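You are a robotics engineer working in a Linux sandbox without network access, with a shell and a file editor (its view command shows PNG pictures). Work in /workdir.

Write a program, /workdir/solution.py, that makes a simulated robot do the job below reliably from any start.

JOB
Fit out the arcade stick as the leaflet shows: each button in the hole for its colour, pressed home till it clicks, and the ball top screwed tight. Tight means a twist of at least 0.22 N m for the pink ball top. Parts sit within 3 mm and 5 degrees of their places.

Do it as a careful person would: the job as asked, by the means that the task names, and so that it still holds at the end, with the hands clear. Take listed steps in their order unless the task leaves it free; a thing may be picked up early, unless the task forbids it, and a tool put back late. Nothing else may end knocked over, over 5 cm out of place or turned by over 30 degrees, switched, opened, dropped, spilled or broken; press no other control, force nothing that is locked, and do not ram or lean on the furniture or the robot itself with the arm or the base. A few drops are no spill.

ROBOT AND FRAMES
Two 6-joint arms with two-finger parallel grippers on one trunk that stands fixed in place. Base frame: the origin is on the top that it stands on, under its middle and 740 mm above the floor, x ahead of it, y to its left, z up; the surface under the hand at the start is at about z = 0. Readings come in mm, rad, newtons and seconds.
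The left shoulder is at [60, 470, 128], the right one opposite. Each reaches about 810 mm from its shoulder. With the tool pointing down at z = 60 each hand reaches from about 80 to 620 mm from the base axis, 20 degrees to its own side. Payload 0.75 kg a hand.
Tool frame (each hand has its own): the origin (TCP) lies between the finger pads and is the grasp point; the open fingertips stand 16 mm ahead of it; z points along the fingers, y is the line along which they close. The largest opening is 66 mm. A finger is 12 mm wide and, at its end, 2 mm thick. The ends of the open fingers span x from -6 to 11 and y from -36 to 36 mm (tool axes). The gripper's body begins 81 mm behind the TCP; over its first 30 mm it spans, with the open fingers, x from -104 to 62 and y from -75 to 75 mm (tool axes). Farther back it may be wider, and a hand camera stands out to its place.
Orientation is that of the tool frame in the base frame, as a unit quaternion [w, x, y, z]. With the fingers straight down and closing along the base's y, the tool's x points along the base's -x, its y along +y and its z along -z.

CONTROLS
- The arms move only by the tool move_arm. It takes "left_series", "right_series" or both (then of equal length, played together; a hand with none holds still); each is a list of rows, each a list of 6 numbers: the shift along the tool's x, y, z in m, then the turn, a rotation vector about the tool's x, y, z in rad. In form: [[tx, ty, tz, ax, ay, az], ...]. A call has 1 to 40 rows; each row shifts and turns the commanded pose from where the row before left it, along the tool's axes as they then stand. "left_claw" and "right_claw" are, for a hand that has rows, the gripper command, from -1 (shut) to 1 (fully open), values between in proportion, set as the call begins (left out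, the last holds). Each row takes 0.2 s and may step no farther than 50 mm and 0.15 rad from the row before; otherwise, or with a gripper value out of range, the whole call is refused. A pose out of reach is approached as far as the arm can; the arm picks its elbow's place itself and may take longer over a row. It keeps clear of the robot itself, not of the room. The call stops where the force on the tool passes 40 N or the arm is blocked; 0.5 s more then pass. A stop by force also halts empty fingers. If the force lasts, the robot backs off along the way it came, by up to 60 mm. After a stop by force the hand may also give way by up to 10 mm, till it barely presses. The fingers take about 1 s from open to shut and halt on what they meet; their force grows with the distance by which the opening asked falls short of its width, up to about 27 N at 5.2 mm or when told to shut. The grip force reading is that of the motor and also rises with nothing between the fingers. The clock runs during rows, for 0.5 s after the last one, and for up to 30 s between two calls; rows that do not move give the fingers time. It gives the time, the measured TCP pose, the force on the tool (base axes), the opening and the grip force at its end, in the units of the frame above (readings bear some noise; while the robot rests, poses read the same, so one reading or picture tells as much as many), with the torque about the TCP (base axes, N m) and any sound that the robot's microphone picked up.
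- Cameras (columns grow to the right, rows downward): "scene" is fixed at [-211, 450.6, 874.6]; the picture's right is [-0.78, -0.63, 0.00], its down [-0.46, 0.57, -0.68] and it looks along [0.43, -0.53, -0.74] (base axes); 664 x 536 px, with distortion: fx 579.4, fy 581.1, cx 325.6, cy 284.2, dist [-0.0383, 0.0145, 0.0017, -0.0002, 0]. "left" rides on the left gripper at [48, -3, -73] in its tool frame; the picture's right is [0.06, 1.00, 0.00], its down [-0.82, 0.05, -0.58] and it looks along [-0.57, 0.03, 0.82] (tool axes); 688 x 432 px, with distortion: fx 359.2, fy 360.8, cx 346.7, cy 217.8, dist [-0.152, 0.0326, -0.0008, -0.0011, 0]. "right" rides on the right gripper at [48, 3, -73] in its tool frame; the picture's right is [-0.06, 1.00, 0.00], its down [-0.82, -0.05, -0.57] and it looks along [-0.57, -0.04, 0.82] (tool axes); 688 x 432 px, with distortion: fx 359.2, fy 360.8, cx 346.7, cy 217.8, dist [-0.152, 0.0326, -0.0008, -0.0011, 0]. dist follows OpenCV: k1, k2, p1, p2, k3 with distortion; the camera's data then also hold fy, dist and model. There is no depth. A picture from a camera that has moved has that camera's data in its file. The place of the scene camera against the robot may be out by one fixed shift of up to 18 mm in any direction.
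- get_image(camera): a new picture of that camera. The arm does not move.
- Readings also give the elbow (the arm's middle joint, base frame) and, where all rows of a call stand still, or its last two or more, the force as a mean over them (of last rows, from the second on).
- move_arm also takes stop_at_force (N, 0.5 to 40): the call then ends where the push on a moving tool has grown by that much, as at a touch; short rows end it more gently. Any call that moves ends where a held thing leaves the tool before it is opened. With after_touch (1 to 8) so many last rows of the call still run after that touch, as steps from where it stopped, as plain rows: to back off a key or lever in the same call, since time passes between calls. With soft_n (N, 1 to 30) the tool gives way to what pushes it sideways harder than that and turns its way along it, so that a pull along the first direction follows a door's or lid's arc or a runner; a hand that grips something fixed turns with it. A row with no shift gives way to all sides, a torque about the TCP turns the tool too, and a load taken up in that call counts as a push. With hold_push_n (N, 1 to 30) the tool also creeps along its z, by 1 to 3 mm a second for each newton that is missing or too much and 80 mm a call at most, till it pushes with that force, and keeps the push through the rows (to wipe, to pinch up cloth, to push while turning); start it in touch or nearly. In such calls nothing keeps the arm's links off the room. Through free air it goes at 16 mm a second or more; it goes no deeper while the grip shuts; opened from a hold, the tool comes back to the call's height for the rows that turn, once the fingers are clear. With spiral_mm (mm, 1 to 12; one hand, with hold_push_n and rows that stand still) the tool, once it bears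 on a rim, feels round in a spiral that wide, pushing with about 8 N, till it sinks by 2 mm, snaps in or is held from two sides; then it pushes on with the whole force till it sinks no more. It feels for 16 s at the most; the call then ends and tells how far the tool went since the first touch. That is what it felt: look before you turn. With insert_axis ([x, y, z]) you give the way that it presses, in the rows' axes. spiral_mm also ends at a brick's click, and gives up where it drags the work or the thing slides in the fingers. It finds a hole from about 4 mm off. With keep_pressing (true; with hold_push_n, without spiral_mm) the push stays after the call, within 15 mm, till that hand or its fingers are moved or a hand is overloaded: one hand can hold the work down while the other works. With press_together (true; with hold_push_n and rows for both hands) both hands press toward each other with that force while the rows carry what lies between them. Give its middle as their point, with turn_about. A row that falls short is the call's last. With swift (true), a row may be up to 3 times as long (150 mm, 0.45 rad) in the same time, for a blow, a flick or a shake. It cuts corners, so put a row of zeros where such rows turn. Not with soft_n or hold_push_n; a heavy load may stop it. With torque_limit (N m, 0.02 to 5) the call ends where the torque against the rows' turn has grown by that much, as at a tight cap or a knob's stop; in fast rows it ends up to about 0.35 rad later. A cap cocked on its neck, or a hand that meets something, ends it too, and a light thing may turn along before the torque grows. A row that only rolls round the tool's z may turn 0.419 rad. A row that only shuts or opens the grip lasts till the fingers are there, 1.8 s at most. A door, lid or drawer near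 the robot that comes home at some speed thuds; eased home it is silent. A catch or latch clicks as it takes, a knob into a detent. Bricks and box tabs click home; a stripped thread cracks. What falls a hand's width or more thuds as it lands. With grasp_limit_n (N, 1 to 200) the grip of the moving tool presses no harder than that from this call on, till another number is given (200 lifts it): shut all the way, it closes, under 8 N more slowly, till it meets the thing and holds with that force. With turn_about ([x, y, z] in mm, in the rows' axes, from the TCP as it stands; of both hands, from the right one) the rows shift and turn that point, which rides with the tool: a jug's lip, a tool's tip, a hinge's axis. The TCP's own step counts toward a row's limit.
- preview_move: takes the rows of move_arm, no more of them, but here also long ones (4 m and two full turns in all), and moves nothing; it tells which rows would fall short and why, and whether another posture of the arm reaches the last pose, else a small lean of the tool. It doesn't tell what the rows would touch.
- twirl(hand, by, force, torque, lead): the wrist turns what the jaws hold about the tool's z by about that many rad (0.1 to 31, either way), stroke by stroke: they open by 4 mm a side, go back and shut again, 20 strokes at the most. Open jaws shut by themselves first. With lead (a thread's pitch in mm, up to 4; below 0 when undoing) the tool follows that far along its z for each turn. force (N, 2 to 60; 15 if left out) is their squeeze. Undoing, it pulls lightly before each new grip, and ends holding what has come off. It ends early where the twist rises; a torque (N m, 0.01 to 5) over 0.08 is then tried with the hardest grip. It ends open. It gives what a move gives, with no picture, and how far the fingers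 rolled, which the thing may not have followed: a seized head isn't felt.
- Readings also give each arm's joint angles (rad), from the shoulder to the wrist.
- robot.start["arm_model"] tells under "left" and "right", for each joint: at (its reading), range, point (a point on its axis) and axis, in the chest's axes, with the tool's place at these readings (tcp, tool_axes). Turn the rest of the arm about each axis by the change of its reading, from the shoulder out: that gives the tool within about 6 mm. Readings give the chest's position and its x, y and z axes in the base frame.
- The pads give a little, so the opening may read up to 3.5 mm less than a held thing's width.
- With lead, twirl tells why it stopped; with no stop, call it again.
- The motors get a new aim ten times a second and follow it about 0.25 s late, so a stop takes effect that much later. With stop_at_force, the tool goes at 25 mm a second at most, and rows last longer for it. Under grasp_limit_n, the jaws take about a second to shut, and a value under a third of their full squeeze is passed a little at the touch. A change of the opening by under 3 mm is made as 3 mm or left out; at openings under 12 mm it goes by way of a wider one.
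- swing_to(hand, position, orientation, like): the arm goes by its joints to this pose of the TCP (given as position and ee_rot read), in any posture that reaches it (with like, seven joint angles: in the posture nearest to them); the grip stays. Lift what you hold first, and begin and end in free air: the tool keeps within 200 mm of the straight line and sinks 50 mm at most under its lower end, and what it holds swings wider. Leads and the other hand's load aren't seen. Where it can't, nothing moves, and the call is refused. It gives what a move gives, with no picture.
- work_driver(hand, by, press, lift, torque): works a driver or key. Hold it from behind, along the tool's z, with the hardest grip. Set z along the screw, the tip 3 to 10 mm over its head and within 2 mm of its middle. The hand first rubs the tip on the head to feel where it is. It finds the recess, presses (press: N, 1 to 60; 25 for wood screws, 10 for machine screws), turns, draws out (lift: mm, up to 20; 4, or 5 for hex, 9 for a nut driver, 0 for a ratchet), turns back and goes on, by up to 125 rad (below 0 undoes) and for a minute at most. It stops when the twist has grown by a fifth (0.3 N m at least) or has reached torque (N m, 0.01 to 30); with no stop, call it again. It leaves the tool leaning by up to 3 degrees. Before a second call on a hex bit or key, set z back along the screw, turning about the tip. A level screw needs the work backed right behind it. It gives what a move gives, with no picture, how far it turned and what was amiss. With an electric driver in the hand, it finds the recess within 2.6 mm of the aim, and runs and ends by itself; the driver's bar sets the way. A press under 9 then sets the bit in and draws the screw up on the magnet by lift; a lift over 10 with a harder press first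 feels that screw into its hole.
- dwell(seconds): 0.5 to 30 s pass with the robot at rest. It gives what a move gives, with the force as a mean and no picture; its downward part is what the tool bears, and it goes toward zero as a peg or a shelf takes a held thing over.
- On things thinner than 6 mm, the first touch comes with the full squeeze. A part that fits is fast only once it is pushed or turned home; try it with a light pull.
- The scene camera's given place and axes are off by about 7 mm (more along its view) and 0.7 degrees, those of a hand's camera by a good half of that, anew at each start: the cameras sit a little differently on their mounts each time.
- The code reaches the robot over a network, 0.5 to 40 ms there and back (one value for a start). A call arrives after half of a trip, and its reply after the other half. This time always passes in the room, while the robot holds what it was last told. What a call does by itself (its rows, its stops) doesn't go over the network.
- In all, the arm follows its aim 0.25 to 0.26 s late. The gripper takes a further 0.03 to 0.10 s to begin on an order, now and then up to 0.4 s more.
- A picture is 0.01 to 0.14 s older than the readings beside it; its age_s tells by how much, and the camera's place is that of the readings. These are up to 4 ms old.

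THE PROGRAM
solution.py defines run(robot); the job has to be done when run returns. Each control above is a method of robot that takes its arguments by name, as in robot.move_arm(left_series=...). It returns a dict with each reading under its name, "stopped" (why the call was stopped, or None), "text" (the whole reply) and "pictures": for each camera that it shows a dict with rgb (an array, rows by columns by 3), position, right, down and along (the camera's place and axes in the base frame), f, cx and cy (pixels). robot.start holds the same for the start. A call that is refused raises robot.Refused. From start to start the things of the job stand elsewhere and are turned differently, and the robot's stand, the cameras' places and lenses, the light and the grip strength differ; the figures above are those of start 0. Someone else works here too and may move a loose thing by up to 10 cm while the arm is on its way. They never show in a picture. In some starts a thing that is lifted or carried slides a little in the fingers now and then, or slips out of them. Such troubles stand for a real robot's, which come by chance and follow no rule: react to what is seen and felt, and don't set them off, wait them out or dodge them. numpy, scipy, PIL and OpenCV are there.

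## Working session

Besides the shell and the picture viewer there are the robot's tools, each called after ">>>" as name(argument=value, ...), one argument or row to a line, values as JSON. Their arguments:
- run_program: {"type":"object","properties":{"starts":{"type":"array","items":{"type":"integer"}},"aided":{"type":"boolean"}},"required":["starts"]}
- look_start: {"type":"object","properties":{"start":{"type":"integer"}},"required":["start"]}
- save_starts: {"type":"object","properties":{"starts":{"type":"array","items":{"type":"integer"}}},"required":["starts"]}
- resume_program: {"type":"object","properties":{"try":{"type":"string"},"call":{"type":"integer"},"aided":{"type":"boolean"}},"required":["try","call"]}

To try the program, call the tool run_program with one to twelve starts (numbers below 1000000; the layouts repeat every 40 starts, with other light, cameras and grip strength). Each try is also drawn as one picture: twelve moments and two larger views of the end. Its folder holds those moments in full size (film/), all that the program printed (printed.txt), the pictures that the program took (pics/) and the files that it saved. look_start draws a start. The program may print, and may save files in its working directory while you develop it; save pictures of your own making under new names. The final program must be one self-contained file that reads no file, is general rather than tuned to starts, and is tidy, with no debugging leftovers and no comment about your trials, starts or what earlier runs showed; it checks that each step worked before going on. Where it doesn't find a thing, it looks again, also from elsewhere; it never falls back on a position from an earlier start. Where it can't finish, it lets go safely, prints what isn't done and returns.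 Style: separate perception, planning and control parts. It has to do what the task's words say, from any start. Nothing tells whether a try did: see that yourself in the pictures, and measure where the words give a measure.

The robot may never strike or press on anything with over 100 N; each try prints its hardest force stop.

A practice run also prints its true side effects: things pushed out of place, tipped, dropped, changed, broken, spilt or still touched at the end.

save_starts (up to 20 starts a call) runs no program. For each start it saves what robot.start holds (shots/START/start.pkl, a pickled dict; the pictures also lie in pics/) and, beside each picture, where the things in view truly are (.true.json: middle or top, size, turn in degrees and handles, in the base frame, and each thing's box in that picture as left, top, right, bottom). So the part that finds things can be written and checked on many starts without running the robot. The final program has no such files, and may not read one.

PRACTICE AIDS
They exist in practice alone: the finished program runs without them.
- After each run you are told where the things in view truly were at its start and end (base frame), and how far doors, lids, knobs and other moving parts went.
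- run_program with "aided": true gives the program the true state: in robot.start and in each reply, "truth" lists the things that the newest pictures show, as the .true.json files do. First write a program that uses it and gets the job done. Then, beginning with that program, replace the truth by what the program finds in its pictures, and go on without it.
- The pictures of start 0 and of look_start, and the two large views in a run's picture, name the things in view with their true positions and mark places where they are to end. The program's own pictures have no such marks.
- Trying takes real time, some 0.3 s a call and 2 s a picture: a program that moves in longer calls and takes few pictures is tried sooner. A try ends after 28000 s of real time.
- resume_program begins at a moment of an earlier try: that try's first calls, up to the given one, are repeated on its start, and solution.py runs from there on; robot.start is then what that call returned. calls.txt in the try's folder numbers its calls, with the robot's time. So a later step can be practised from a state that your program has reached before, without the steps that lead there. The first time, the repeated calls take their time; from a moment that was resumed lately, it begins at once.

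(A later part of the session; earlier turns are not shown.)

View /workdir/dev/sheet0.png

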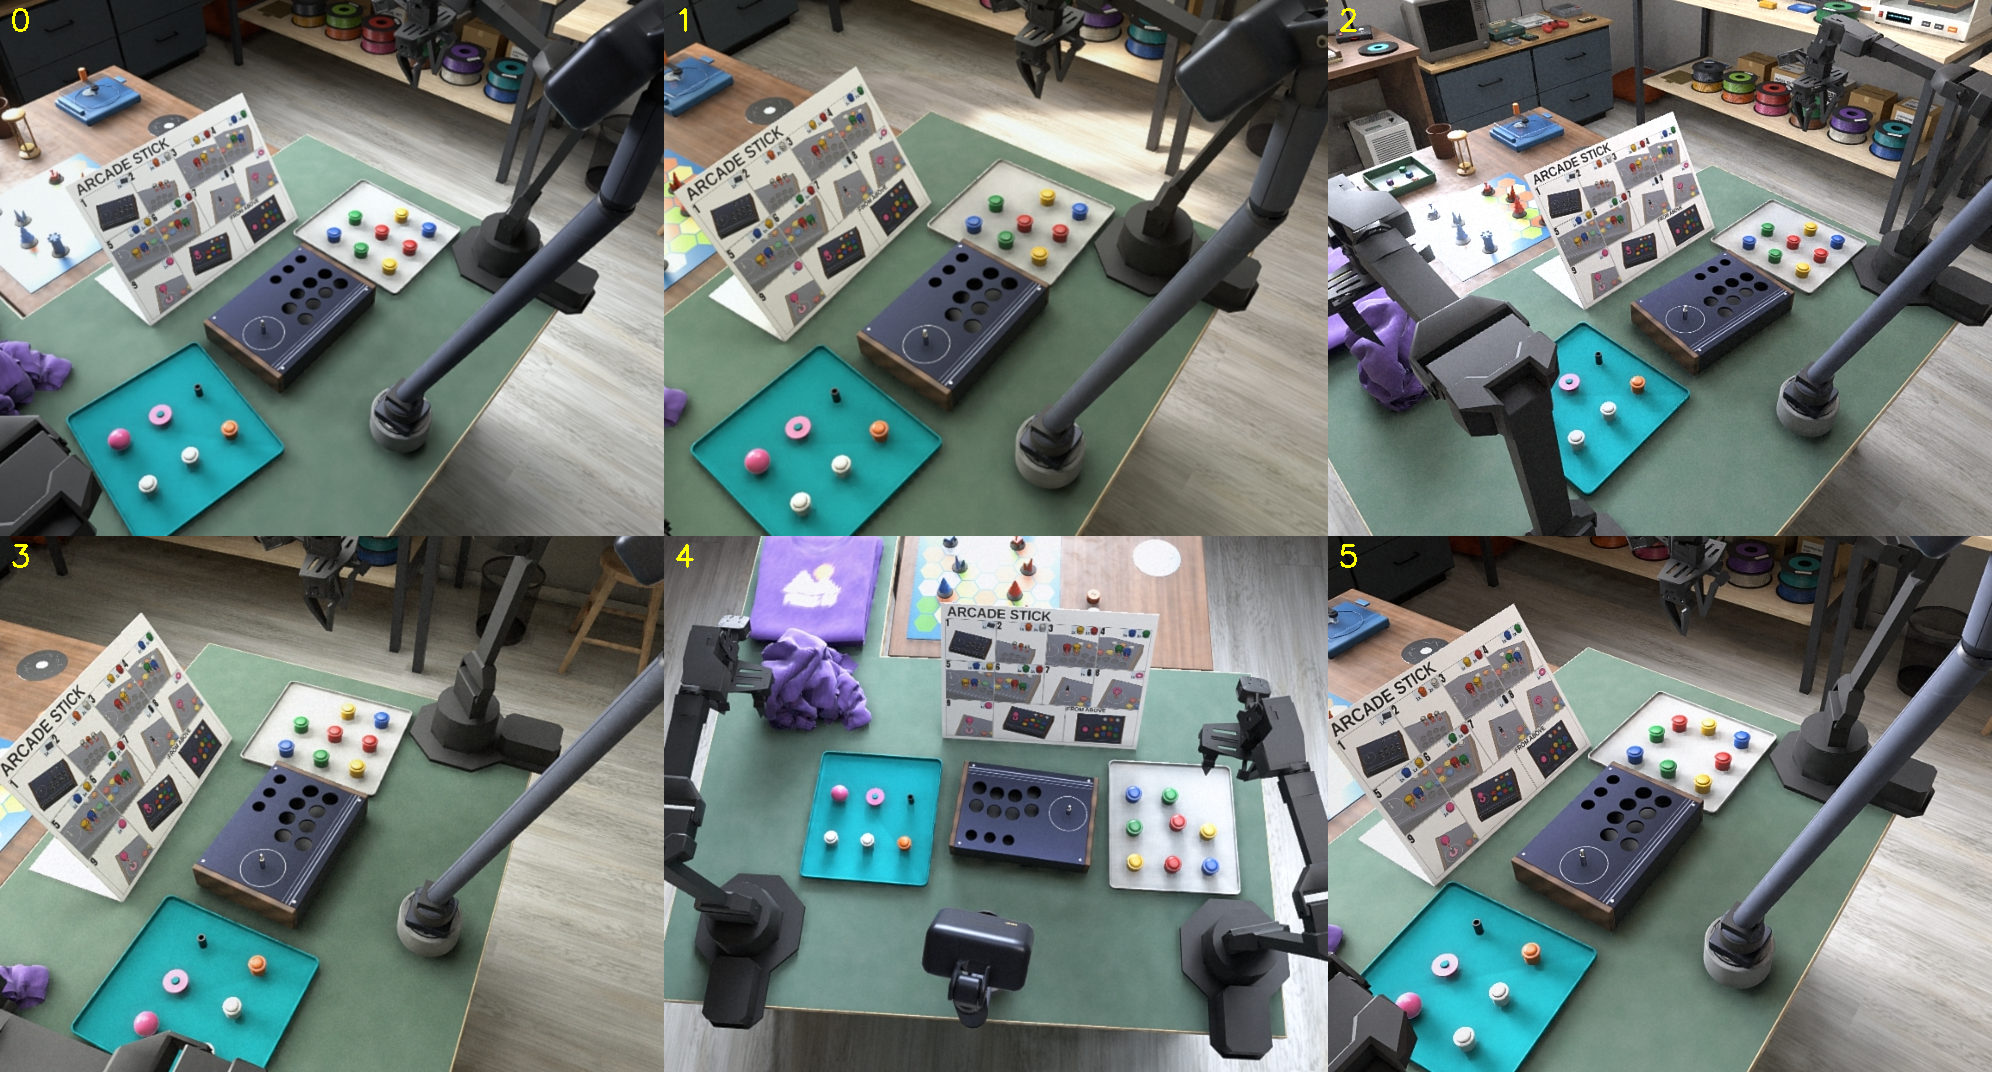

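View /workdir/dev/sheet1.png

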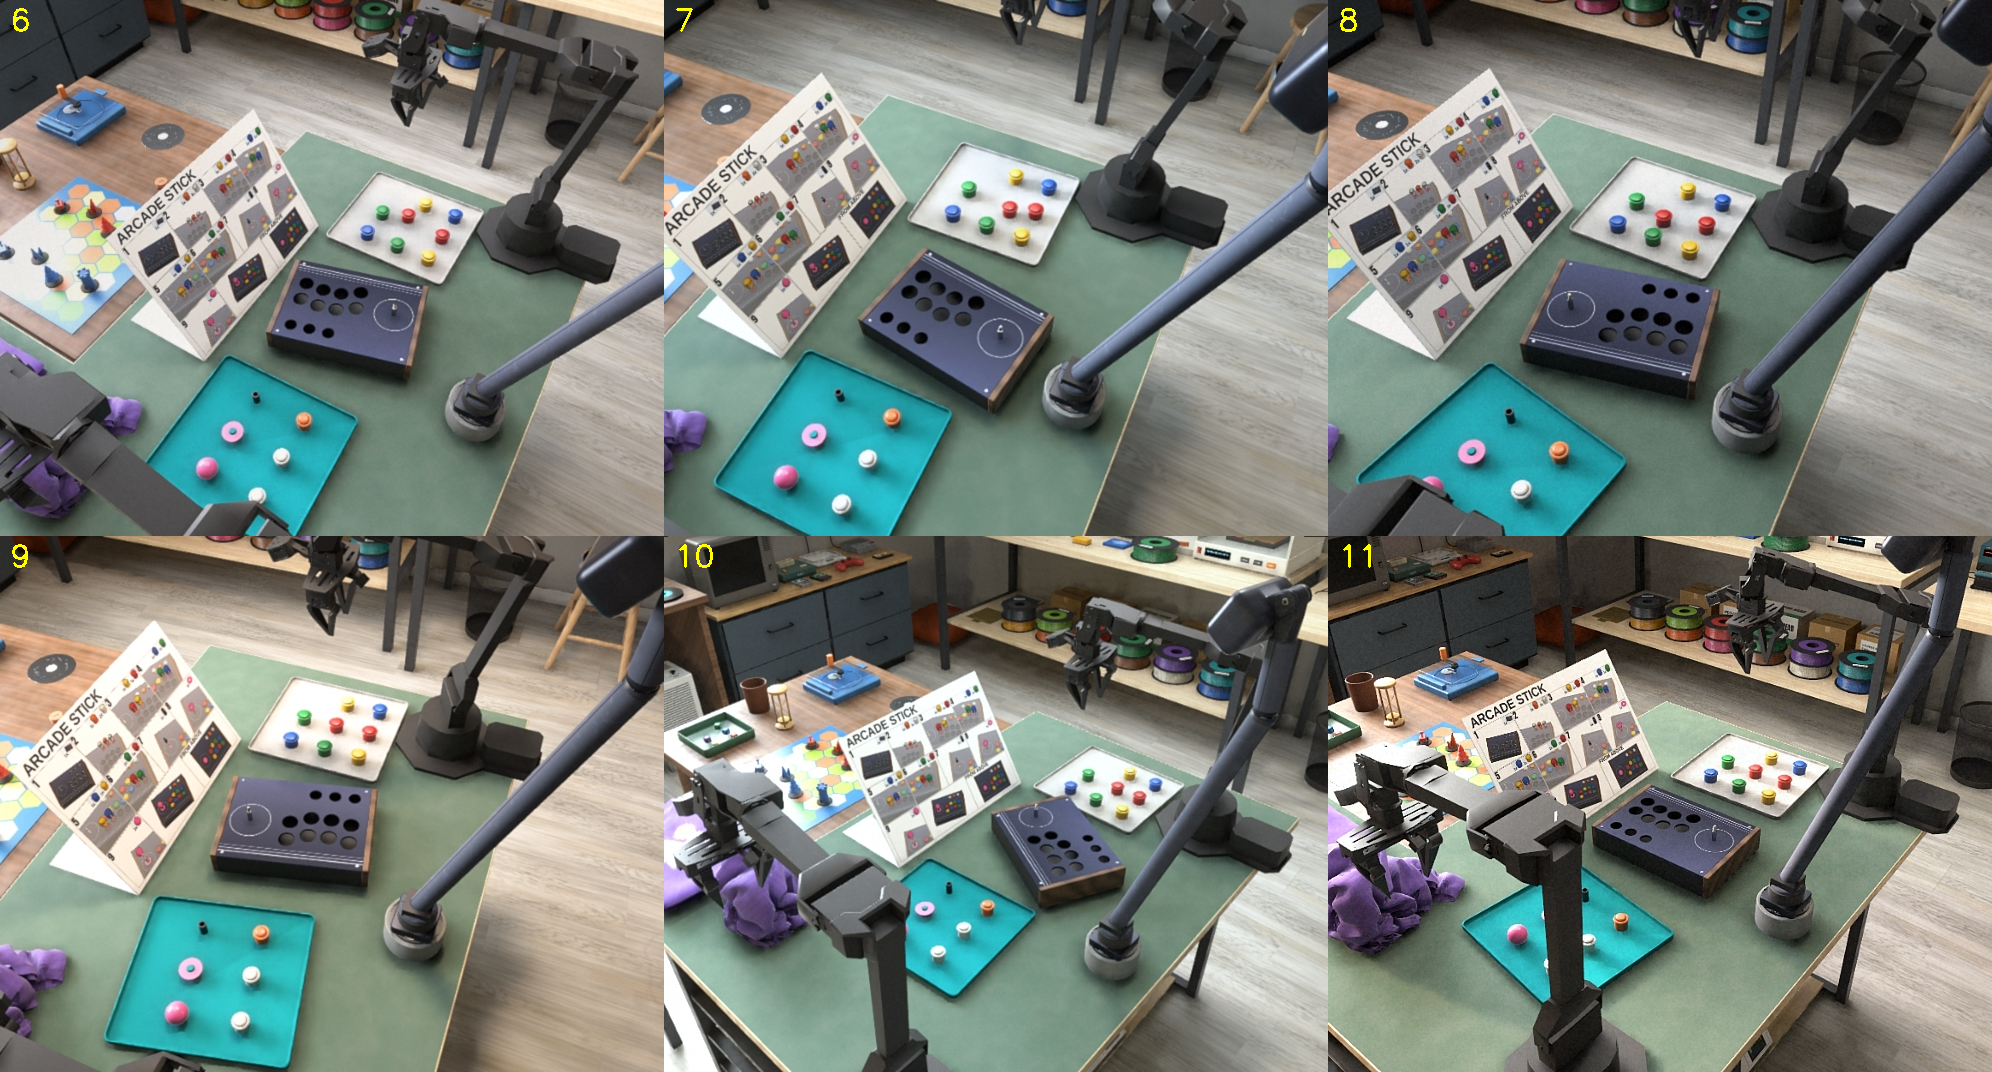

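View /workdir/dev/sheet2.png

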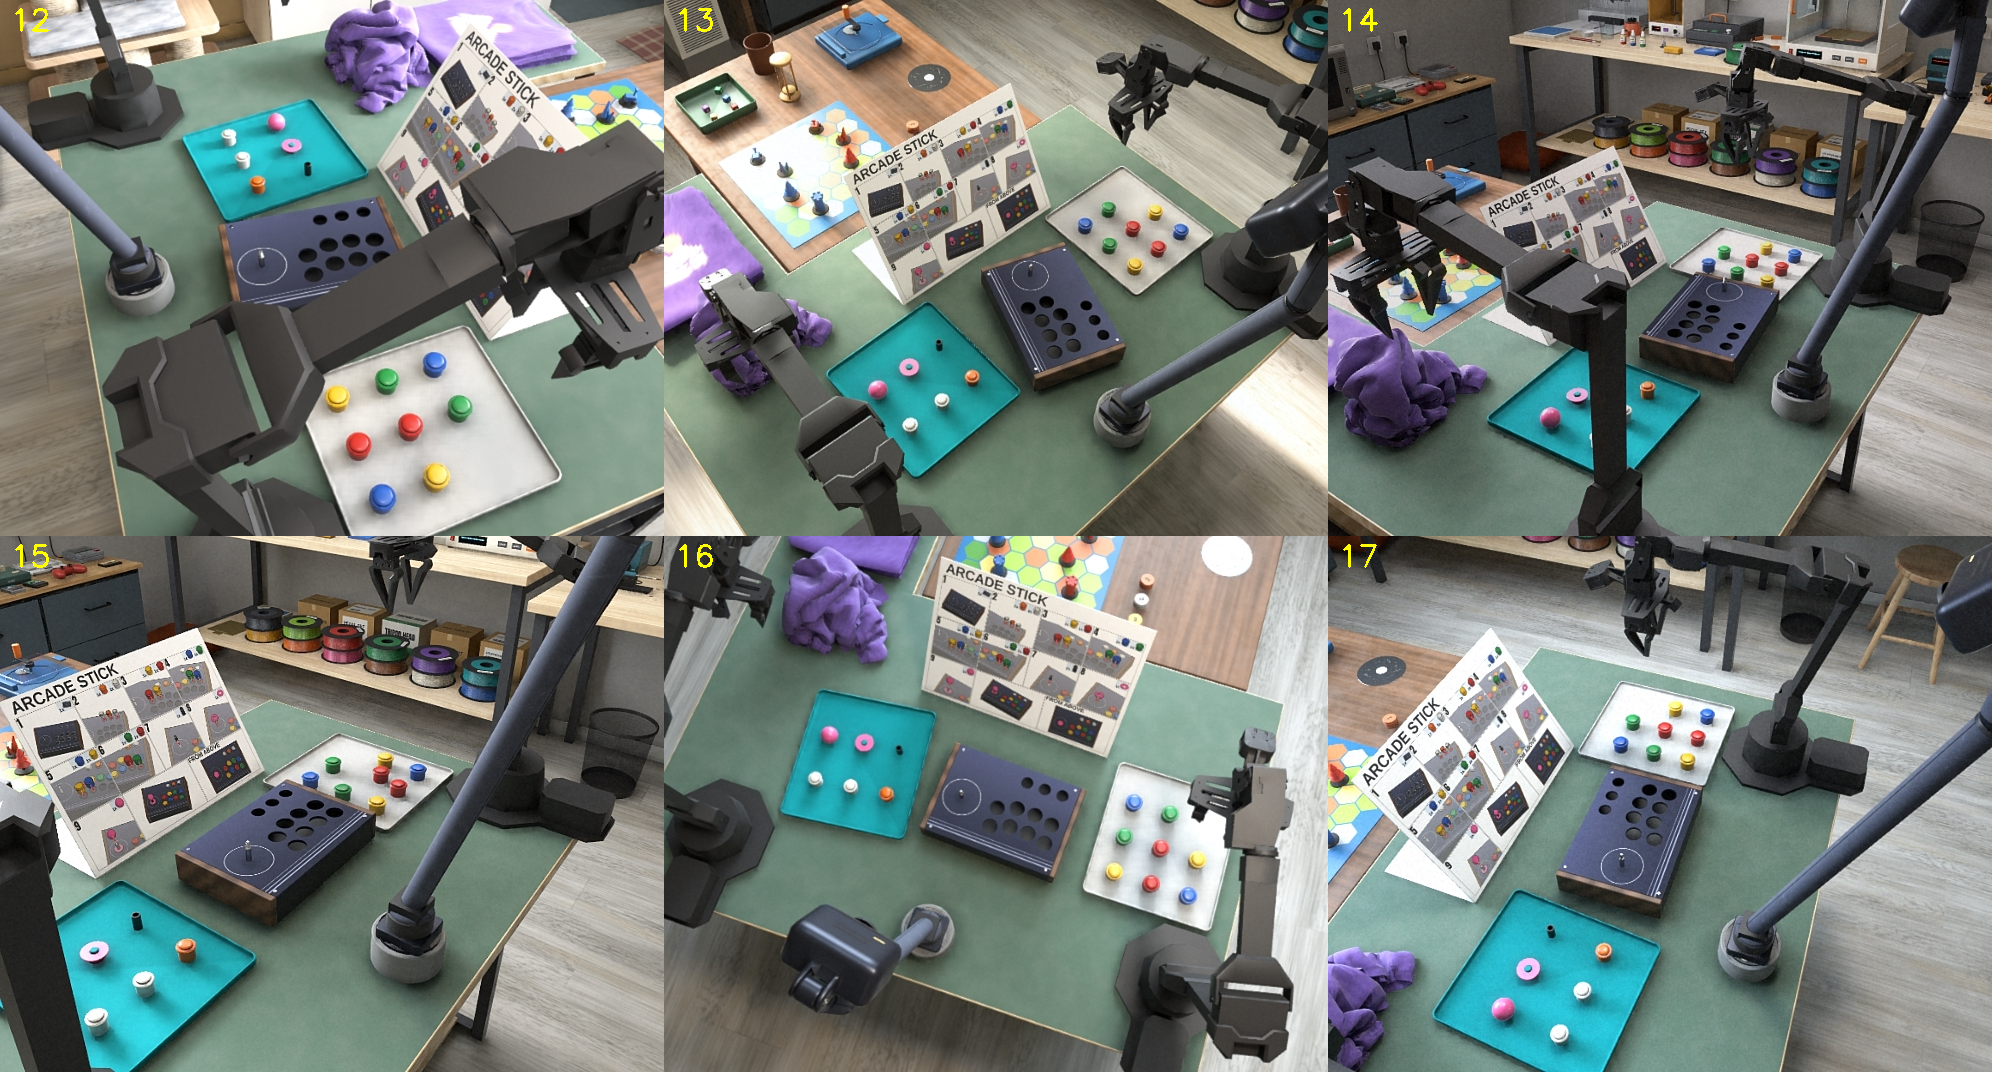

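```bash
cd /workdir; python3 -c "
import pickle, json, numpy as np, cv2
for s in range(40):
    T={}
    t=json.load(open(f'shots/{s}/pics/000_scene.true.json'))
    print(s, '; '.join(x['name'].replace(' arcade button','').replace(' button','').replace('small ','s')+' %d,%d'%tuple(x['centre'][:2])+('' if x.get('tilt',0)==0 else ' T%s'%x['tilt']) for x in t['things']))
"
```

```text
0 arcade stick case 290,-51; shaft sleeve 303,179; dust washer 316,253; red 300,-355; yellow 225,-280; green 375,-355; blue 225,-430; yellow 300,-430; blue 375,-280; red 225,-355; green 300,-280; swhite 218,271; sorange 204,197; swhite 231,345; pink ball top 329,327; purple t-shirt 592,438
1 arcade stick case 257,-117; shaft sleeve 326,108; dust washer 333,183; red 296,-389; yellow 225,-330; green 375,-405; blue 225,-480; yellow 300,-480; blue 375,-330; red 225,-405; green 300,-330; swhite 234,192; sorange 227,118; swhite 241,267; pink ball top 340,257; white tray 315,-410
2 arcade stick case 274,-66; shaft sleeve 341,184; dust washer 334,259; red 294,-381; yellow 218,-308; green 369,-380; blue 220,-458; yellow 295,-456; blue 368,-305; red 219,-383; green 293,-306; swhite 235,250; sorange 241,175; swhite 228,325; pink ball top 328,334; white tray 309,-386
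3 arcade stick case 281,-64; shaft sleeve 323,162; dust washer 328,237; red 300,-355; yellow 225,-280; green 375,-355; blue 225,-430; yellow 300,-430; blue 375,-280; red 225,-355; green 300,-280; swhite 228,243; sorange 223,168; swhite 233,318; pink ball top 333,312; purple t-shirt 592,438
4 arcade stick case 309,-57; shaft sleeve 340,181; dust washer 341,256; red 316,-369; yellow 225,-280; green 375,-355; blue 225,-430; yellow 300,-430; blue 375,-280; red 225,-355; green 300,-280; swhite 241,258; sorange 240,183; swhite 243,333; pink ball top 343,331; white tray 315,-360
5 arcade stick case 278,-72; shaft sleeve 351,175; dust washer 344,250; red 355,-408; yellow 225,-280; green 375,-355; blue 225,-430; yellow 300,-430; blue 375,-280; red 225,-355; green 300,-280; swhite 245,241; sorange 251,167; swhite 239,316; pink ball top 338,324; white tray 315,-360
6 arcade stick case 289,-59; shaft sleeve 350,175; dust washer 347,250; red 314,-383; yellow 220,-287; green 370,-362; blue 220,-437; yellow 295,-437; blue 370,-287; red 220,-362; green 295,-287; swhite 247,246; sorange 250,171; swhite 244,321; pink ball top 344,325; white tray 310,-367
7 arcade stick case 233,-31; shaft sleeve 346,167; dust washer 344,242; red 268,-329; yellow 217,-273; green 369,-343; blue 221,-423; yellow 296,-420; blue 366,-268; red 219,-348; green 292,-271; swhite 244,239; sorange 246,164; swhite 242,314; pink ball top 342,317; purple t-shirt 592,438
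8 arcade stick case 241,-62; shaft sleeve 311,158; dust washer 324,232; red 306,-335; yellow 225,-280; green 375,-355; blue 225,-430; yellow 300,-430; blue 375,-280; red 225,-355; green 300,-280; swhite 226,250; sorange 213,176; pink ball top 338,306; purple t-shirt 592,438; teal lever tray 285,239
9 arcade stick case 259,-119; shaft sleeve 330,121; dust washer 314,194; red 294,-420; yellow 218,-346; green 369,-419; blue 220,-496; yellow 295,-495; blue 368,-344; red 219,-421; green 293,-345; swhite 216,172; sorange 233,99; swhite 200,245; pink ball top 297,267; purple t-shirt 592,388
10 arcade stick case 258,-161; shaft sleeve 350,74; dust washer 344,148; red 287,-454; yellow 225,-380; green 375,-455; blue 225,-530; yellow 300,-530; blue 375,-380; red 225,-455; green 300,-380; swhite 244,140; sorange 250,66; swhite 238,215; white tray 315,-460; purple t-shirt 592,338
11 arcade stick case 278,-47; shaft sleeve 311,184; red 294,-372; yellow 216,-301; green 369,-368; blue 223,-450; yellow 298,-447; blue 366,-294; red 220,-376; green 291,-297; swhite 221,271; sorange 212,197; swhite 231,346; pink ball top 330,333; purple t-shirt 592,438; teal lever tray 281,263
12 arcade stick case 271,-62; shaft sleeve 340,165; dust washer 333,240; red 294,-371; yellow 219,-296; green 369,-370; blue 220,-446; yellow 295,-446; blue 369,-295; red 219,-371; green 294,-296; swhite 233,231; sorange 240,157; swhite 227,306; pink ball top 326,315; purple t-shirt 592,438
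13 arcade stick case 251,-55; shaft sleeve 344,158; dust washer 342,233; red 300,-355; yellow 225,-280; green 375,-355; blue 225,-430; yellow 300,-430; blue 375,-280; red 225,-355; green 300,-280; swhite 242,231; sorange 244,156; swhite 241,306; pink ball top 341,308; white tray 315,-360
14 arcade stick case 239,-107; dust washer 334,209; red 300,-405; yellow 225,-330; green 375,-405; blue 225,-480; yellow 300,-480; blue 375,-330; red 225,-405; green 300,-330; swhite 234,206; sorange 236,131; swhite 232,281; pink ball top 332,284; white tray 315,-410; purple t-shirt 592,388
15 arcade stick case 279,-71; shaft sleeve 339,181; dust washer 339,256; red 278,-379; yellow 225,-280; green 375,-355; blue 225,-430; yellow 300,-430; blue 375,-280; red 225,-355; green 300,-280; swhite 239,256; sorange 239,181; swhite 239,331; pink ball top 339,331; purple t-shirt 592,438
16 arcade stick case 271,-62; shaft sleeve 334,184; dust washer 326,258; red 300,-380; yellow 225,-305; green 375,-381; blue 225,-455; yellow 300,-455; blue 375,-306; red 225,-380; green 300,-305; swhite 226,248; sorange 234,174; swhite 219,323; pink ball top 318,333; white tray 315,-385
17 arcade stick case 259,-149; shaft sleeve 325,78; dust washer 330,153; red 300,-455; yellow 225,-380; green 375,-455; blue 225,-530; yellow 300,-530; blue 375,-380; red 225,-455; green 300,-380; swhite 230,160; sorange 225,86; swhite 236,235; pink ball top 336,228; white tray 315,-460
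18 arcade stick case 283,-58; shaft sleeve 350,170; dust washer 352,245; red 311,-379; yellow 225,-280; green 375,-355; blue 225,-430; yellow 300,-430; blue 375,-280; red 225,-355; green 300,-280; swhite 252,248; sorange 250,173; swhite 254,323; pink ball top 354,320; white tray 315,-360
19 arcade stick case 289,-154; shaft sleeve 334,83; dust washer 330,158; red 317,-438; green 375,-455; blue 225,-530; yellow 300,-530; blue 375,-380; red 225,-455; green 300,-380; swhite 230,152; sorange 234,77; swhite 226,227; pink ball top 326,233; teal lever tray 290,155; white tray 315,-460
20 arcade stick case 265,-133; shaft sleeve 328,86; dust washer 329,161; red 292,-472; yellow 214,-399; green 367,-469; blue 219,-549; yellow 294,-547; blue 364,-394; red 217,-474; green 289,-397; swhite 229,162; sorange 228,87; swhite 230,237; pink ball top 330,236; purple t-shirt 592,338
21 arcade stick case 293,-67; shaft sleeve 333,166; dust washer 330,241; red 300,-355; yellow 225,-280; green 375,-355; blue 225,-430; yellow 300,-430; blue 375,-280; red 225,-355; green 300,-280; swhite 231,237; sorange 233,162; swhite 228,312; pink ball top 328,316; purple t-shirt 592,438
22 arcade stick case 231,-72; shaft sleeve 322,155; dust washer 321,230; red 278,-341; yellow 225,-280; green 375,-355; blue 225,-430; yellow 300,-430; blue 375,-280; red 225,-355; green 300,-280; swhite 221,229; sorange 222,154; swhite 219,304; pink ball top 319,305; purple t-shirt 592,438
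23 arcade stick case 280,-60; shaft sleeve 311,188; dust washer 327,261; red 306,-365; yellow 213,-304; green 365,-375; blue 218,-454; yellow 292,-452; blue 363,-300; red 215,-379; green 288,-302; swhite 230,282; sorange 214,209; swhite 246,355; pink ball top 343,334; white tray 305,-382
24 arcade stick case 255,-67; shaft sleeve 346,168; dust washer 336,243; red 294,-355; yellow 217,-282; green 369,-352; blue 222,-432; yellow 297,-430; blue 367,-277; red 219,-357; green 292,-280; swhite 237,230; sorange 246,156; swhite 228,305; pink ball top 327,317; purple t-shirt 592,438
25 arcade stick case 290,-80; shaft sleeve 344,160; dust washer 331,234; red 300,-355; yellow 225,-280; green 375,-355; blue 225,-430; yellow 300,-430; blue 375,-280; red 225,-355; green 300,-280; swhite 233,216; sorange 246,142; swhite 219,290; pink ball top 318,308; white tray 315,-360
26 arcade stick case 294,-87; shaft sleeve 322,161; dust washer 307,235; red 300,-355; yellow 225,-280; green 375,-355; blue 225,-430; yellow 300,-430; blue 375,-280; red 225,-355; green 300,-280; swhite 209,215; sorange 224,141; swhite 194,288; pink ball top 292,308; teal lever tray 268,227
27 arcade stick case 253,-97; shaft sleeve 296,109; dust washer 305,183; red 295,-422; yellow 225,-330; green 375,-405; blue 225,-480; yellow 300,-480; blue 375,-330; red 225,-405; green 300,-330; swhite 206,196; sorange 196,122; swhite 216,271; pink ball top 315,258; white tray 315,-410
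28 arcade stick case 274,-49; shaft sleeve 312,158; dust washer 321,233; red 295,-385; yellow 218,-311; green 370,-383; blue 221,-461; yellow 296,-460; blue 368,-308; red 220,-386; green 293,-310; swhite 221,245; sorange 212,170; swhite 230,319; pink ball top 329,307; purple t-shirt 592,438
29 arcade stick case 257,-50; shaft sleeve 340,167; dust washer 333,242; red 275,-362; yellow 217,-294; green 367,-369; blue 217,-444; yellow 292,-444; blue 367,-294; red 217,-369; green 292,-294; swhite 233,232; sorange 240,157; swhite 226,307; pink ball top 325,316; purple t-shirt 592,438
30 arcade stick case 232,-75; shaft sleeve 345,155; dust washer 333,229; red 357,-407; yellow 225,-280; green 375,-355; blue 225,-430; yellow 300,-430; blue 375,-280; red 225,-355; green 300,-280; sorange 246,139; swhite 223,288; pink ball top 321,303; white tray 315,-360; purple t-shirt 592,438
31 arcade stick case 314,-56; shaft sleeve 327,190; dust washer 314,263; red 292,-372; yellow 217,-297; green 367,-373; blue 216,-447; yellow 291,-447; blue 367,-298; red 217,-372; green 292,-297; swhite 215,246; sorange 229,172; swhite 202,319; pink ball top 300,337; arcade stick leaflet 574,-29
32 arcade stick case 243,-161; shaft sleeve 355,65; dust washer 355,140; red 284,-463; yellow 215,-384; green 367,-453; blue 220,-534; yellow 295,-531; blue 365,-379; red 217,-459; green 290,-381; swhite 255,140; sorange 255,65; swhite 255,215; pink ball top 355,215; purple t-shirt 592,338
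33 arcade stick case 315,-70; shaft sleeve 338,164; dust washer 336,239; red 294,-366; yellow 217,-293; green 369,-364; blue 221,-443; yellow 296,-441; blue 367,-289; red 219,-368; green 292,-291; swhite 236,235; sorange 238,160; swhite 233,310; pink ball top 333,314; purple t-shirt 592,438
34 arcade stick case 302,-59; shaft sleeve 303,177; red 317,-341; yellow 225,-278; green 375,-353; blue 224,-428; yellow 299,-428; blue 375,-278; red 225,-353; green 300,-278; swhite 215,265; sorange 204,191; purple t-shirt 592,438; teal lever tray 274,257; white tray 315,-358
35 arcade stick case 271,-55; shaft sleeve 312,182; dust washer 310,257; red 300,-355; yellow 225,-280; green 375,-355; blue 225,-430; yellow 300,-430; blue 375,-280; red 225,-355; green 300,-280; swhite 210,254; sorange 212,179; swhite 207,329; pink ball top 307,332; white tray 315,-360
36 arcade stick case 288,-124; shaft sleeve 334,121; dust washer 326,195; red 310,-387; yellow 225,-330; green 375,-405; blue 225,-480; yellow 300,-480; blue 375,-330; red 225,-405; green 300,-330; swhite 226,184; sorange 235,109; swhite 217,258; pink ball top 317,270; purple t-shirt 592,388
37 arcade stick case 273,-52; shaft sleeve 331,168; dust washer 316,241; red 309,-368; yellow 219,-306; green 370,-378; blue 222,-456; yellow 297,-455; blue 369,-303; red 220,-381; green 294,-305; swhite 218,222; sorange 233,148; swhite 203,295; white tray 311,-384; purple t-shirt 592,438
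38 arcade stick case 233,-74; shaft sleeve 303,144; dust washer 308,218; red 300,-355; yellow 225,-280; green 375,-355; blue 225,-430; yellow 300,-430; blue 375,-280; red 225,-355; green 300,-280; swhite 208,225; sorange 203,150; swhite 213,299; pink ball top 313,293; white tray 315,-360
39 arcade stick case 275,-60; shaft sleeve 321,170; dust washer 331,245; red 279,-340; yellow 215,-287; green 365,-361; blue 216,-437; yellow 291,-437; blue 365,-286; red 215,-362; green 290,-287; swhite 232,258; sorange 222,184; swhite 242,332; pink ball top 341,319; white tray 305,-366
```

```bash
cd /workdir; python3 -c "
import pickle, json, numpy as np, cv2
t=json.load(open('shots/31/pics/000_scene.true.json'))
print([x for x in t['things'] if 'leaflet' in x['name']])
for s in (19,26,31):
  for c in ('left','right'):
    t=json.load(open(f'shots/{s}/pics/000_{c}.true.json'))
    print(s,c,[x for x in t['things'] if 'leaflet' in x['name'] or 'tray' in x['name']])
g=[]
for s in (19,26,31):
    d=pickle.load(open(f'shots/{s}/start.pkl','rb'))
    g.append(cv2.rotate(d['pictures']['left']['rgb'][:,:,::-1],cv2.ROTATE_180))
d=pickle.load(open(f'shots/4/start.pkl','rb'))
im=d['pictures']['scene']['rgb'][:,:,::-1][60:220,265:505]
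g.append(cv2.resize(im,(688,432),interpolation=cv2.INTER_CUBIC))
cv2.imwrite('dev/a.png',np.vstack([np.hstack(g[:2]),np.hstack(g[2:])]))
"
```

```text
[{'name': 'arcade stick leaflet', 'centre': [574.0, -29.0, 133.0], 'size': [420.0, 193.0, 265.0], 'yaw': -91.0, 'tilt': 0, 'foot_top_z': [0.0, 265.0], 'box': [30, 108, 238, 364]}]
19 left [{'name': 'teal lever tray', 'centre': [290.0, 155.0, 11.0], 'size': [260.0, 285.0, 21.0], 'yaw': -87.0, 'tilt': 0, 'foot_top_z': [0.0, 21.0], 'box': [372, -27, 701, 222]}, {'name': 'white button tray', 'centre': [315.0, -460.0, 6.0], 'size': [260.0, 285.0, 12.0], 'yaw': -90.0, 'tilt': 0, 'foot_top_z': [0.0, 12.0], 'box': [-11, 157, 25, 206]}]
19 right [{'name': 'teal lever tray', 'centre': [290.0, 155.0, 11.0], 'size': [260.0, 285.0, 21.0], 'yaw': -87.0, 'tilt': 0, 'foot_top_z': [0.0, 21.0]}, {'name': 'white button tray', 'centre': [315.0, -460.0, 6.0], 'size': [260.0, 285.0, 12.0], 'yaw': -90.0, 'tilt': 0, 'foot_top_z': [0.0, 12.0], 'box': [159, -24, 464, 153]}]
26 left [{'name': 'teal lever tray', 'centre': [268.0, 227.0, 11.0], 'size': [260.0, 285.0, 21.0], 'yaw': -78.0, 'tilt': 0, 'foot_top_z': [0.0, 21.0], 'box': [449, -24, 701, 210]}]
26 right [{'name': 'teal lever tray', 'centre': [268.0, 227.0, 11.0], 'size': [260.0, 285.0, 21.0], 'yaw': -78.0, 'tilt': 0, 'foot_top_z': [0.0, 21.0], 'box': [661, 54, 700, 161]}]
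31 left [{'name': 'arcade stick leaflet', 'centre': [574.0, -29.0, 133.0], 'size': [420.0, 193.0, 265.0], 'yaw': -91.0, 'tilt': 0, 'foot_top_z': [0.0, 265.0], 'box': [92, 219, 528, 453]}]
31 right [{'name': 'arcade stick leaflet', 'centre': [574.0, -29.0, 133.0], 'size': [420.0, 193.0, 265.0], 'yaw': -91.0, 'tilt': 0, 'foot_top_z': [0.0, 265.0], 'box': [447, 168, 700, 418]}]
```

View /workdir/dev/a.png

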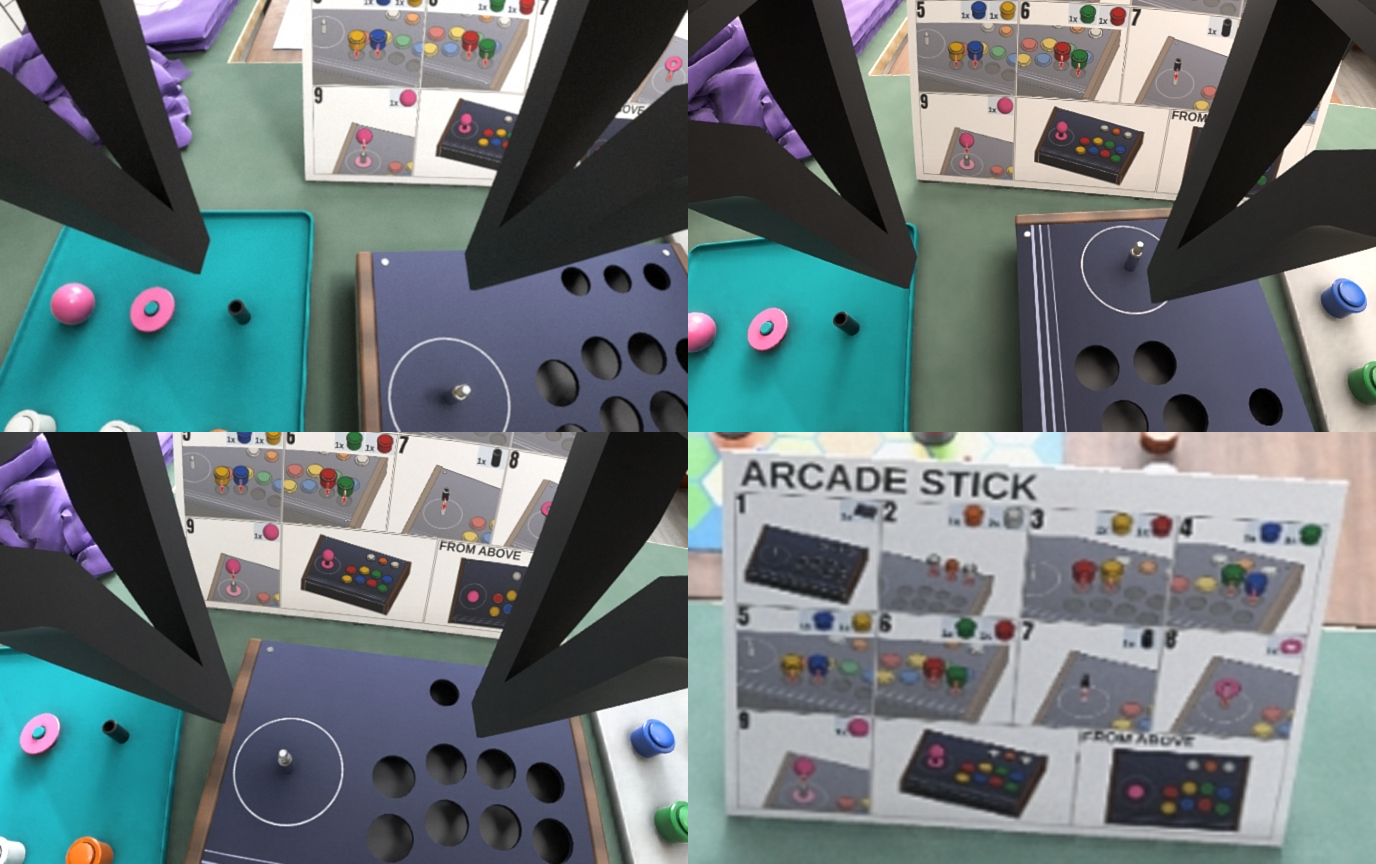

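```bash
cd /workdir; cat > solution.py <<'EOF'
import numpy as np, pickle, time, os, sys
from scipy.spatial.transform import Rotation as Rot
np.set_printoptions(precision=2, suppress=True)
def R_of(q): return Rot.from_quat([q[1],q[2],q[3],q[0]]).as_matrix()
DOWN=np.diag([-1.,1,-1])
def down(yaw,pitch=0): return Rot.from_euler('z',yaw,degrees=True).as_matrix()@Rot.from_euler('y',pitch,degrees=True).as_matrix()@DOWN
LOG=[]
def run(robot):
    print(os.getcwd(), os.listdir('.'), sys.version, os.cpu_count())
    print([k for k in robot.start], dir(robot))
    print(robot.start.get('truth'))
    cmd={h:(np.array(robot.start[h+'_position']),R_of(robot.start[h+'_ee_rot'])) for h in ('left','right')}
    def go(h,p,R,claw=None,step=30,**kw):
        p0,R0=cmd[h]; p=np.array(p,float)
        rv=Rot.from_matrix(R0.T@R).as_rotvec()
        n=int(max(1,np.ceil(np.linalg.norm(p-p0)/step),np.ceil(np.linalg.norm(rv)/0.12)))
        rows=[];Rc=R0
        for i in range(n):
            rows.append(list(Rc.T@(p-p0)/n/1000)+list(rv/n)); Rc=Rc@Rot.from_rotvec(rv/n).as_matrix()
        a={h+'_series':rows}
        if claw is not None: a[h+'_claw']=claw
        t=time.time()
        r=robot.move_arm(**a,**kw)
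        cmd[h]=(p,R)
        print(h,'cmd',p,'got',r[h+'_position'],'dR',np.degrees(Rot.from_matrix(R_of(r[h+'_ee_rot'])@R.T).as_rotvec()),'F',r[h+'_contact_force'],r['stopped'],list(r.get('pictures',{})),'t',r['clock'],round(time.time()-t,2))
        return r
    def pic(h):
        t=time.time()
        r=robot.get_image(camera=h); LOG.append(r); print('pic',len(LOG)-1,r['clock'],round(time.time()-t,2)); return r
    r=go('right',[300,-355,250],down(0)); print(r['text']); print(list(r))
    r=pic('right'); print(r['text']); print(list(r))
    go('right',[300,-355,120],down(0)); pic('right')
    go('right',[300,-355,70],down(0)); pic('right')
    go('right',[300,-355,250],down(0))
    go('right',[260,-60,300],down(0)); pic('right')
    go('right',[260,-60,220],down(0)); pic('right')
    go('right',[260,-60,220],down(30)); pic('right')
    go('right',[260,-60,220],down(60)); pic('right')
    go('right',[260,-100,220],down(0,25)); pic('right')
    go('right',[270,-100,150],down(0,0)); pic('right')
    go('right',[270,-100,100],down(0,0)); pic('right')
    go('right',[270,-100,250],down(0,0)); 
    go('right',[330,-30,250],down(0,-20)); pic('right')
    go('right',[380,-130,170],down(0,-20)); pic('right')
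    go('right',[300,-355,250],down(0))
    go('left',[260,250,250],down(0)); pic('left')
    go('left',[290,250,130],down(0)); pic('left')
    go('left',[300,250,70],down(0)); pic('left')
    go('left',[290,180,70],down(0)); pic('left')
    go('left',[290,180,200],down(0))
    go('left',[270,30,200],down(-30)); pic('left')
    go('left',[270,30,120],down(-30)); pic('left')
    go('left',[270,30,200],down(-30))
    pic('scene')
    pickle.dump(LOG,open('log.pkl','wb'))
EOF
```

```text
(no output)
```

>>> run_program(
  starts=[0],
  aided=true,
)

```text
start 0: the program crashed; ended at 2 s after 2 calls; force stops 0; side effects: none; picture: runs/004_start0/film.png
truly, at the start (base frame, mm): arcade stick case middle [290.0, -51.0, 44.0], turned -90.0 degrees; shaft sleeve middle [303.0, 179.0, 17.0], turned -100.0 degrees; dust washer middle [316.0, 253.0, 17.0], turned -100.0 degrees; red arcade button middle [300.0, -355.0, 18.0], turned -90.0 degrees; yellow arcade button middle [225.0, -280.0, 18.0], turned -90.0 degrees; green arcade button middle [375.0, -355.0, 18.0], turned -90.0 degrees; blue arcade button middle [225.0, -430.0, 18.0], turned -90.0 degrees; yellow arcade button middle [300.0, -430.0, 18.0], turned -90.0 degrees; blue arcade button middle [375.0, -280.0, 18.0], turned -90.0 degrees; red arcade button middle [225.0, -355.0, 18.0], turned -90.0 degrees; green arcade button middle [300.0, -280.0, 18.0], turned -90.0 degrees; small white button middle [218.0, 271.0, 18.0], turned -100.0 degrees; small orange button middle [204.0, 197.0, 18.0], turned -100.0 degrees; small white button middle [231.0, 345.0, 18.0], turned -100.0 degrees; pink ball top middle [329.0, 327.0, 20.0], turned -100.0 degrees; purple t-shirt middle [592.0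, 438.0, 44.0], its own corners (two of the hem, then the upper outer ends) [[498.0, 430.0, 3.0], [602.0, 456.0, 2.0], [511.0, 309.0, 12.0], [523.0, 497.0, 1.0]], the middle of its top edge [702.0, 406.0, 5.0], 12% lying open
truly, at the end (base frame, mm): arcade stick case middle [290.0, -51.0, 44.0], turned -90.0 degrees; shaft sleeve middle [303.0, 179.0, 17.0], turned -100.0 degrees; dust washer middle [316.0, 253.0, 17.0], turned -100.0 degrees; red arcade button middle [300.0, -355.0, 18.0], turned -90.0 degrees; yellow arcade button middle [225.0, -280.0, 18.0], turned -90.0 degrees; green arcade button middle [375.0, -355.0, 18.0], turned -90.0 degrees; blue arcade button middle [225.0, -430.0, 18.0], turned -90.0 degrees; yellow arcade button middle [300.0, -430.0, 18.0], turned -90.0 degrees; blue arcade button middle [375.0, -280.0, 18.0], turned -90.0 degrees; red arcade button middle [225.0, -355.0, 18.0], turned -90.0 degrees; green arcade button middle [300.0, -280.0, 18.0], turned -90.0 degrees; small white button middle [218.0, 271.0, 18.0], turned -100.0 degrees; small orange button middle [204.0, 197.0, 18.0], turned -100.0 degrees; small white button middle [231.0, 345.0, 18.0], turned -100.0 degrees; pink ball top middle [329.0, 327.0, 20.0], turned -100.0 degrees; white button tray middle [315.0, -360.0, 6.0], turned -90.0 degrees
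tre': [231.0, 345.0, 18.0], 'size': [27.0, 27.0, 28.0], 'yaw': -100.0, 'tilt': 0, 'foot_top_z': [4.0, 32.0]}, {'name': 'pink ball top', 'centre': [329.0, 327.0, 20.0], 'size': [35.0, 35.0, 33.0], 'yaw': -100.0, 'tilt': 0, 'foot_top_z': [4.0, 37.0]}, {'name': 'purple t-shirt', 'centre': [592.0, 438.0, 44.0], 'corners': [[655.0, 513.0, 61.0], [502.0, 509.0, 3.0], [527.0, 290.0, 7.0], [676.0, 337.0, 2.0]], 'top_z': 144.0, 'own_corners': [[498.0, 430.0, 3.0], [602.0, 456.0, 2.0], [511.0, 309.0, 12.0], [523.0, 497.0, 1.0]], 'lies_open': 0.12, 'neck': [702.0, 406.0, 5.0]}]
right cmd [ 300. -355.  250.] got [300.6, -356.2, 253.5] dR [ 0.   -0.34  0.  ] F [-0.2, -0.4, 2.8] None [] t 1.6 1.26
clock: 1.6
left_position: [395.8, 470.5, 203.7]
left_ee_rot: [-0.005, 0.0, 1.0, -0.001]
left_contact_force: [-0.3, -0.1, -0.5]
left_ft_torque: [0.02, -0.13, -0.02]
left_finger_gap: 65.9
left_grasp_force: 0.0
left_joint angles: [-0.003, -0.066, 0.0, 1.731, 0.002, 1.489, -0.003]
left_elbow: [98.9, 470.1, 430.9]
right_position: [300.6, -356.2, 253.5]
right_ee_rot: [0.003, 0.0, 1.0, 0.0]
right_contact_force: [-0.2, -0.4, 2.8]
right_ft_torque: [-0.05, 0.1, 0.01]
right_finger_gap: 65.9
right_grasp_force: 0.0
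right_joint angles: [0.445, -0.307, 0.0, 1.808, -0.003, 1.637, 0.443]
right_elbow: [28.8, -485.1, 432.1]
right joints allow a turn about the tool's z of: [2.618, -3.491]
chest position: [-0.1, 0.1, 128.1]
chest axes: [[1.0, 0.0, 0.0], [0.0, 1.0, 0.0], [0.0, 0.0, 1.0]]
['stopped', 'text', 'clock', 'left_position', 'left_ee_rot', 'left_contact_force', 'left_ft_torque', 'left_finger_gap', 'left_grasp_force', 'left_joint angles', 'left_elbow', 'right_position', 'right_ee_rot', 'right_contact_force', 'right_ft_torque', 'right_finger_gap', 'right_grasp_force', 'right_joint angles', 'right_elbow', "right joints allow a turn about the tool's z of", 'chest position', 'chest axes', 'truth', 'pictures']
Traceback (most recent call last):
  File "solution.py", line 31, in run
    r=pic('right'); print(r['text']); print(list(r))
  File "solution.py", line 29, in pic
    r=robot.get_image(camera=h); LOG.append(r); print('pic',len(LOG)-1,r['clock'],round(time.time()-t,2)); return r
                                                                       ~^^^^^^^^^
KeyError: 'clock'
```

```bash
cd /workdir; head -c 900 runs/004_start0/printed.txt; ls -R runs/004_start0; cat runs/004_start0/calls.txt; python3 - <<'EOF'
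s=open('solution.py').read()
s=s.replace("r=robot.get_image(camera=h); LOG.append(r); print('pic',len(LOG)-1,r['clock'],round(time.time()-t,2)); return r","r=robot.get_image(camera=h); r['last']=last[0]; LOG.append(r); print('pic',len(LOG)-1,list(r),round(time.time()-t,2)); return r")
s=s.replace("        cmd[h]=(p,R)\n","        cmd[h]=(p,R); last[0]=r\n").replace("LOG=[]","LOG=[]; last=[None]").replace("    print(robot.start.get('truth'))\n","")
open('solution.py','w').write(s)
EOF
```

```text
/workdir/runs/004_start0 ['.link', 'solution.py', 'printed.txt', 'pics'] 3.13.15 (main, Aug  5 2026, 12:25:43) [GCC 15.3.0] 2
['stopped', 'text', 'clock', 'left_position', 'left_ee_rot', 'left_contact_force', 'left_ft_torque', 'left_finger_gap', 'left_grasp_force', 'left_joint angles', 'left_elbow', 'right_position', 'right_ee_rot', 'right_contact_force', 'right_ft_torque', 'right_finger_gap', 'right_grasp_force', 'right_joint angles', 'right_elbow', 'chest position', 'chest axes', 'truth', 'pictures', 'arm_model'] ['Refused', '__class__', '__delattr__', '__dict__', '__dir__', '__doc__', '__eq__', '__firstlineno__', '__format__', '__ge__', '__getattr__', '__getattribute__', '__getstate__', '__gt__', '__hash__', '__init__', '__init_subclass__', '__le__', '__lt__', '__module__', '__ne__', '__new__', '__reduce__', '__reduce_ex__', '__repr__', '__setattr__', '__sizeof__', '__static_attributeruns/004_start0:
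calls.txt
film
film.png
pics
printed.txt
solution.py

runs/004_start0/film:
00_0s.png
01_0s.png
02_0s.png
03_0s.png
04_0s.png
05_0s.png
06_2s.png
07_2s.png
08_2s.png
09_2s.png
10_2s.png
11_2s.png

runs/004_start0/pics:
000_left.json
000_left.png
000_right.json
000_right.png
000_scene.json
000_scene.png
002_right.json
002_right.png
1 1.6 s move_arm
2 1.6 s get_image
```

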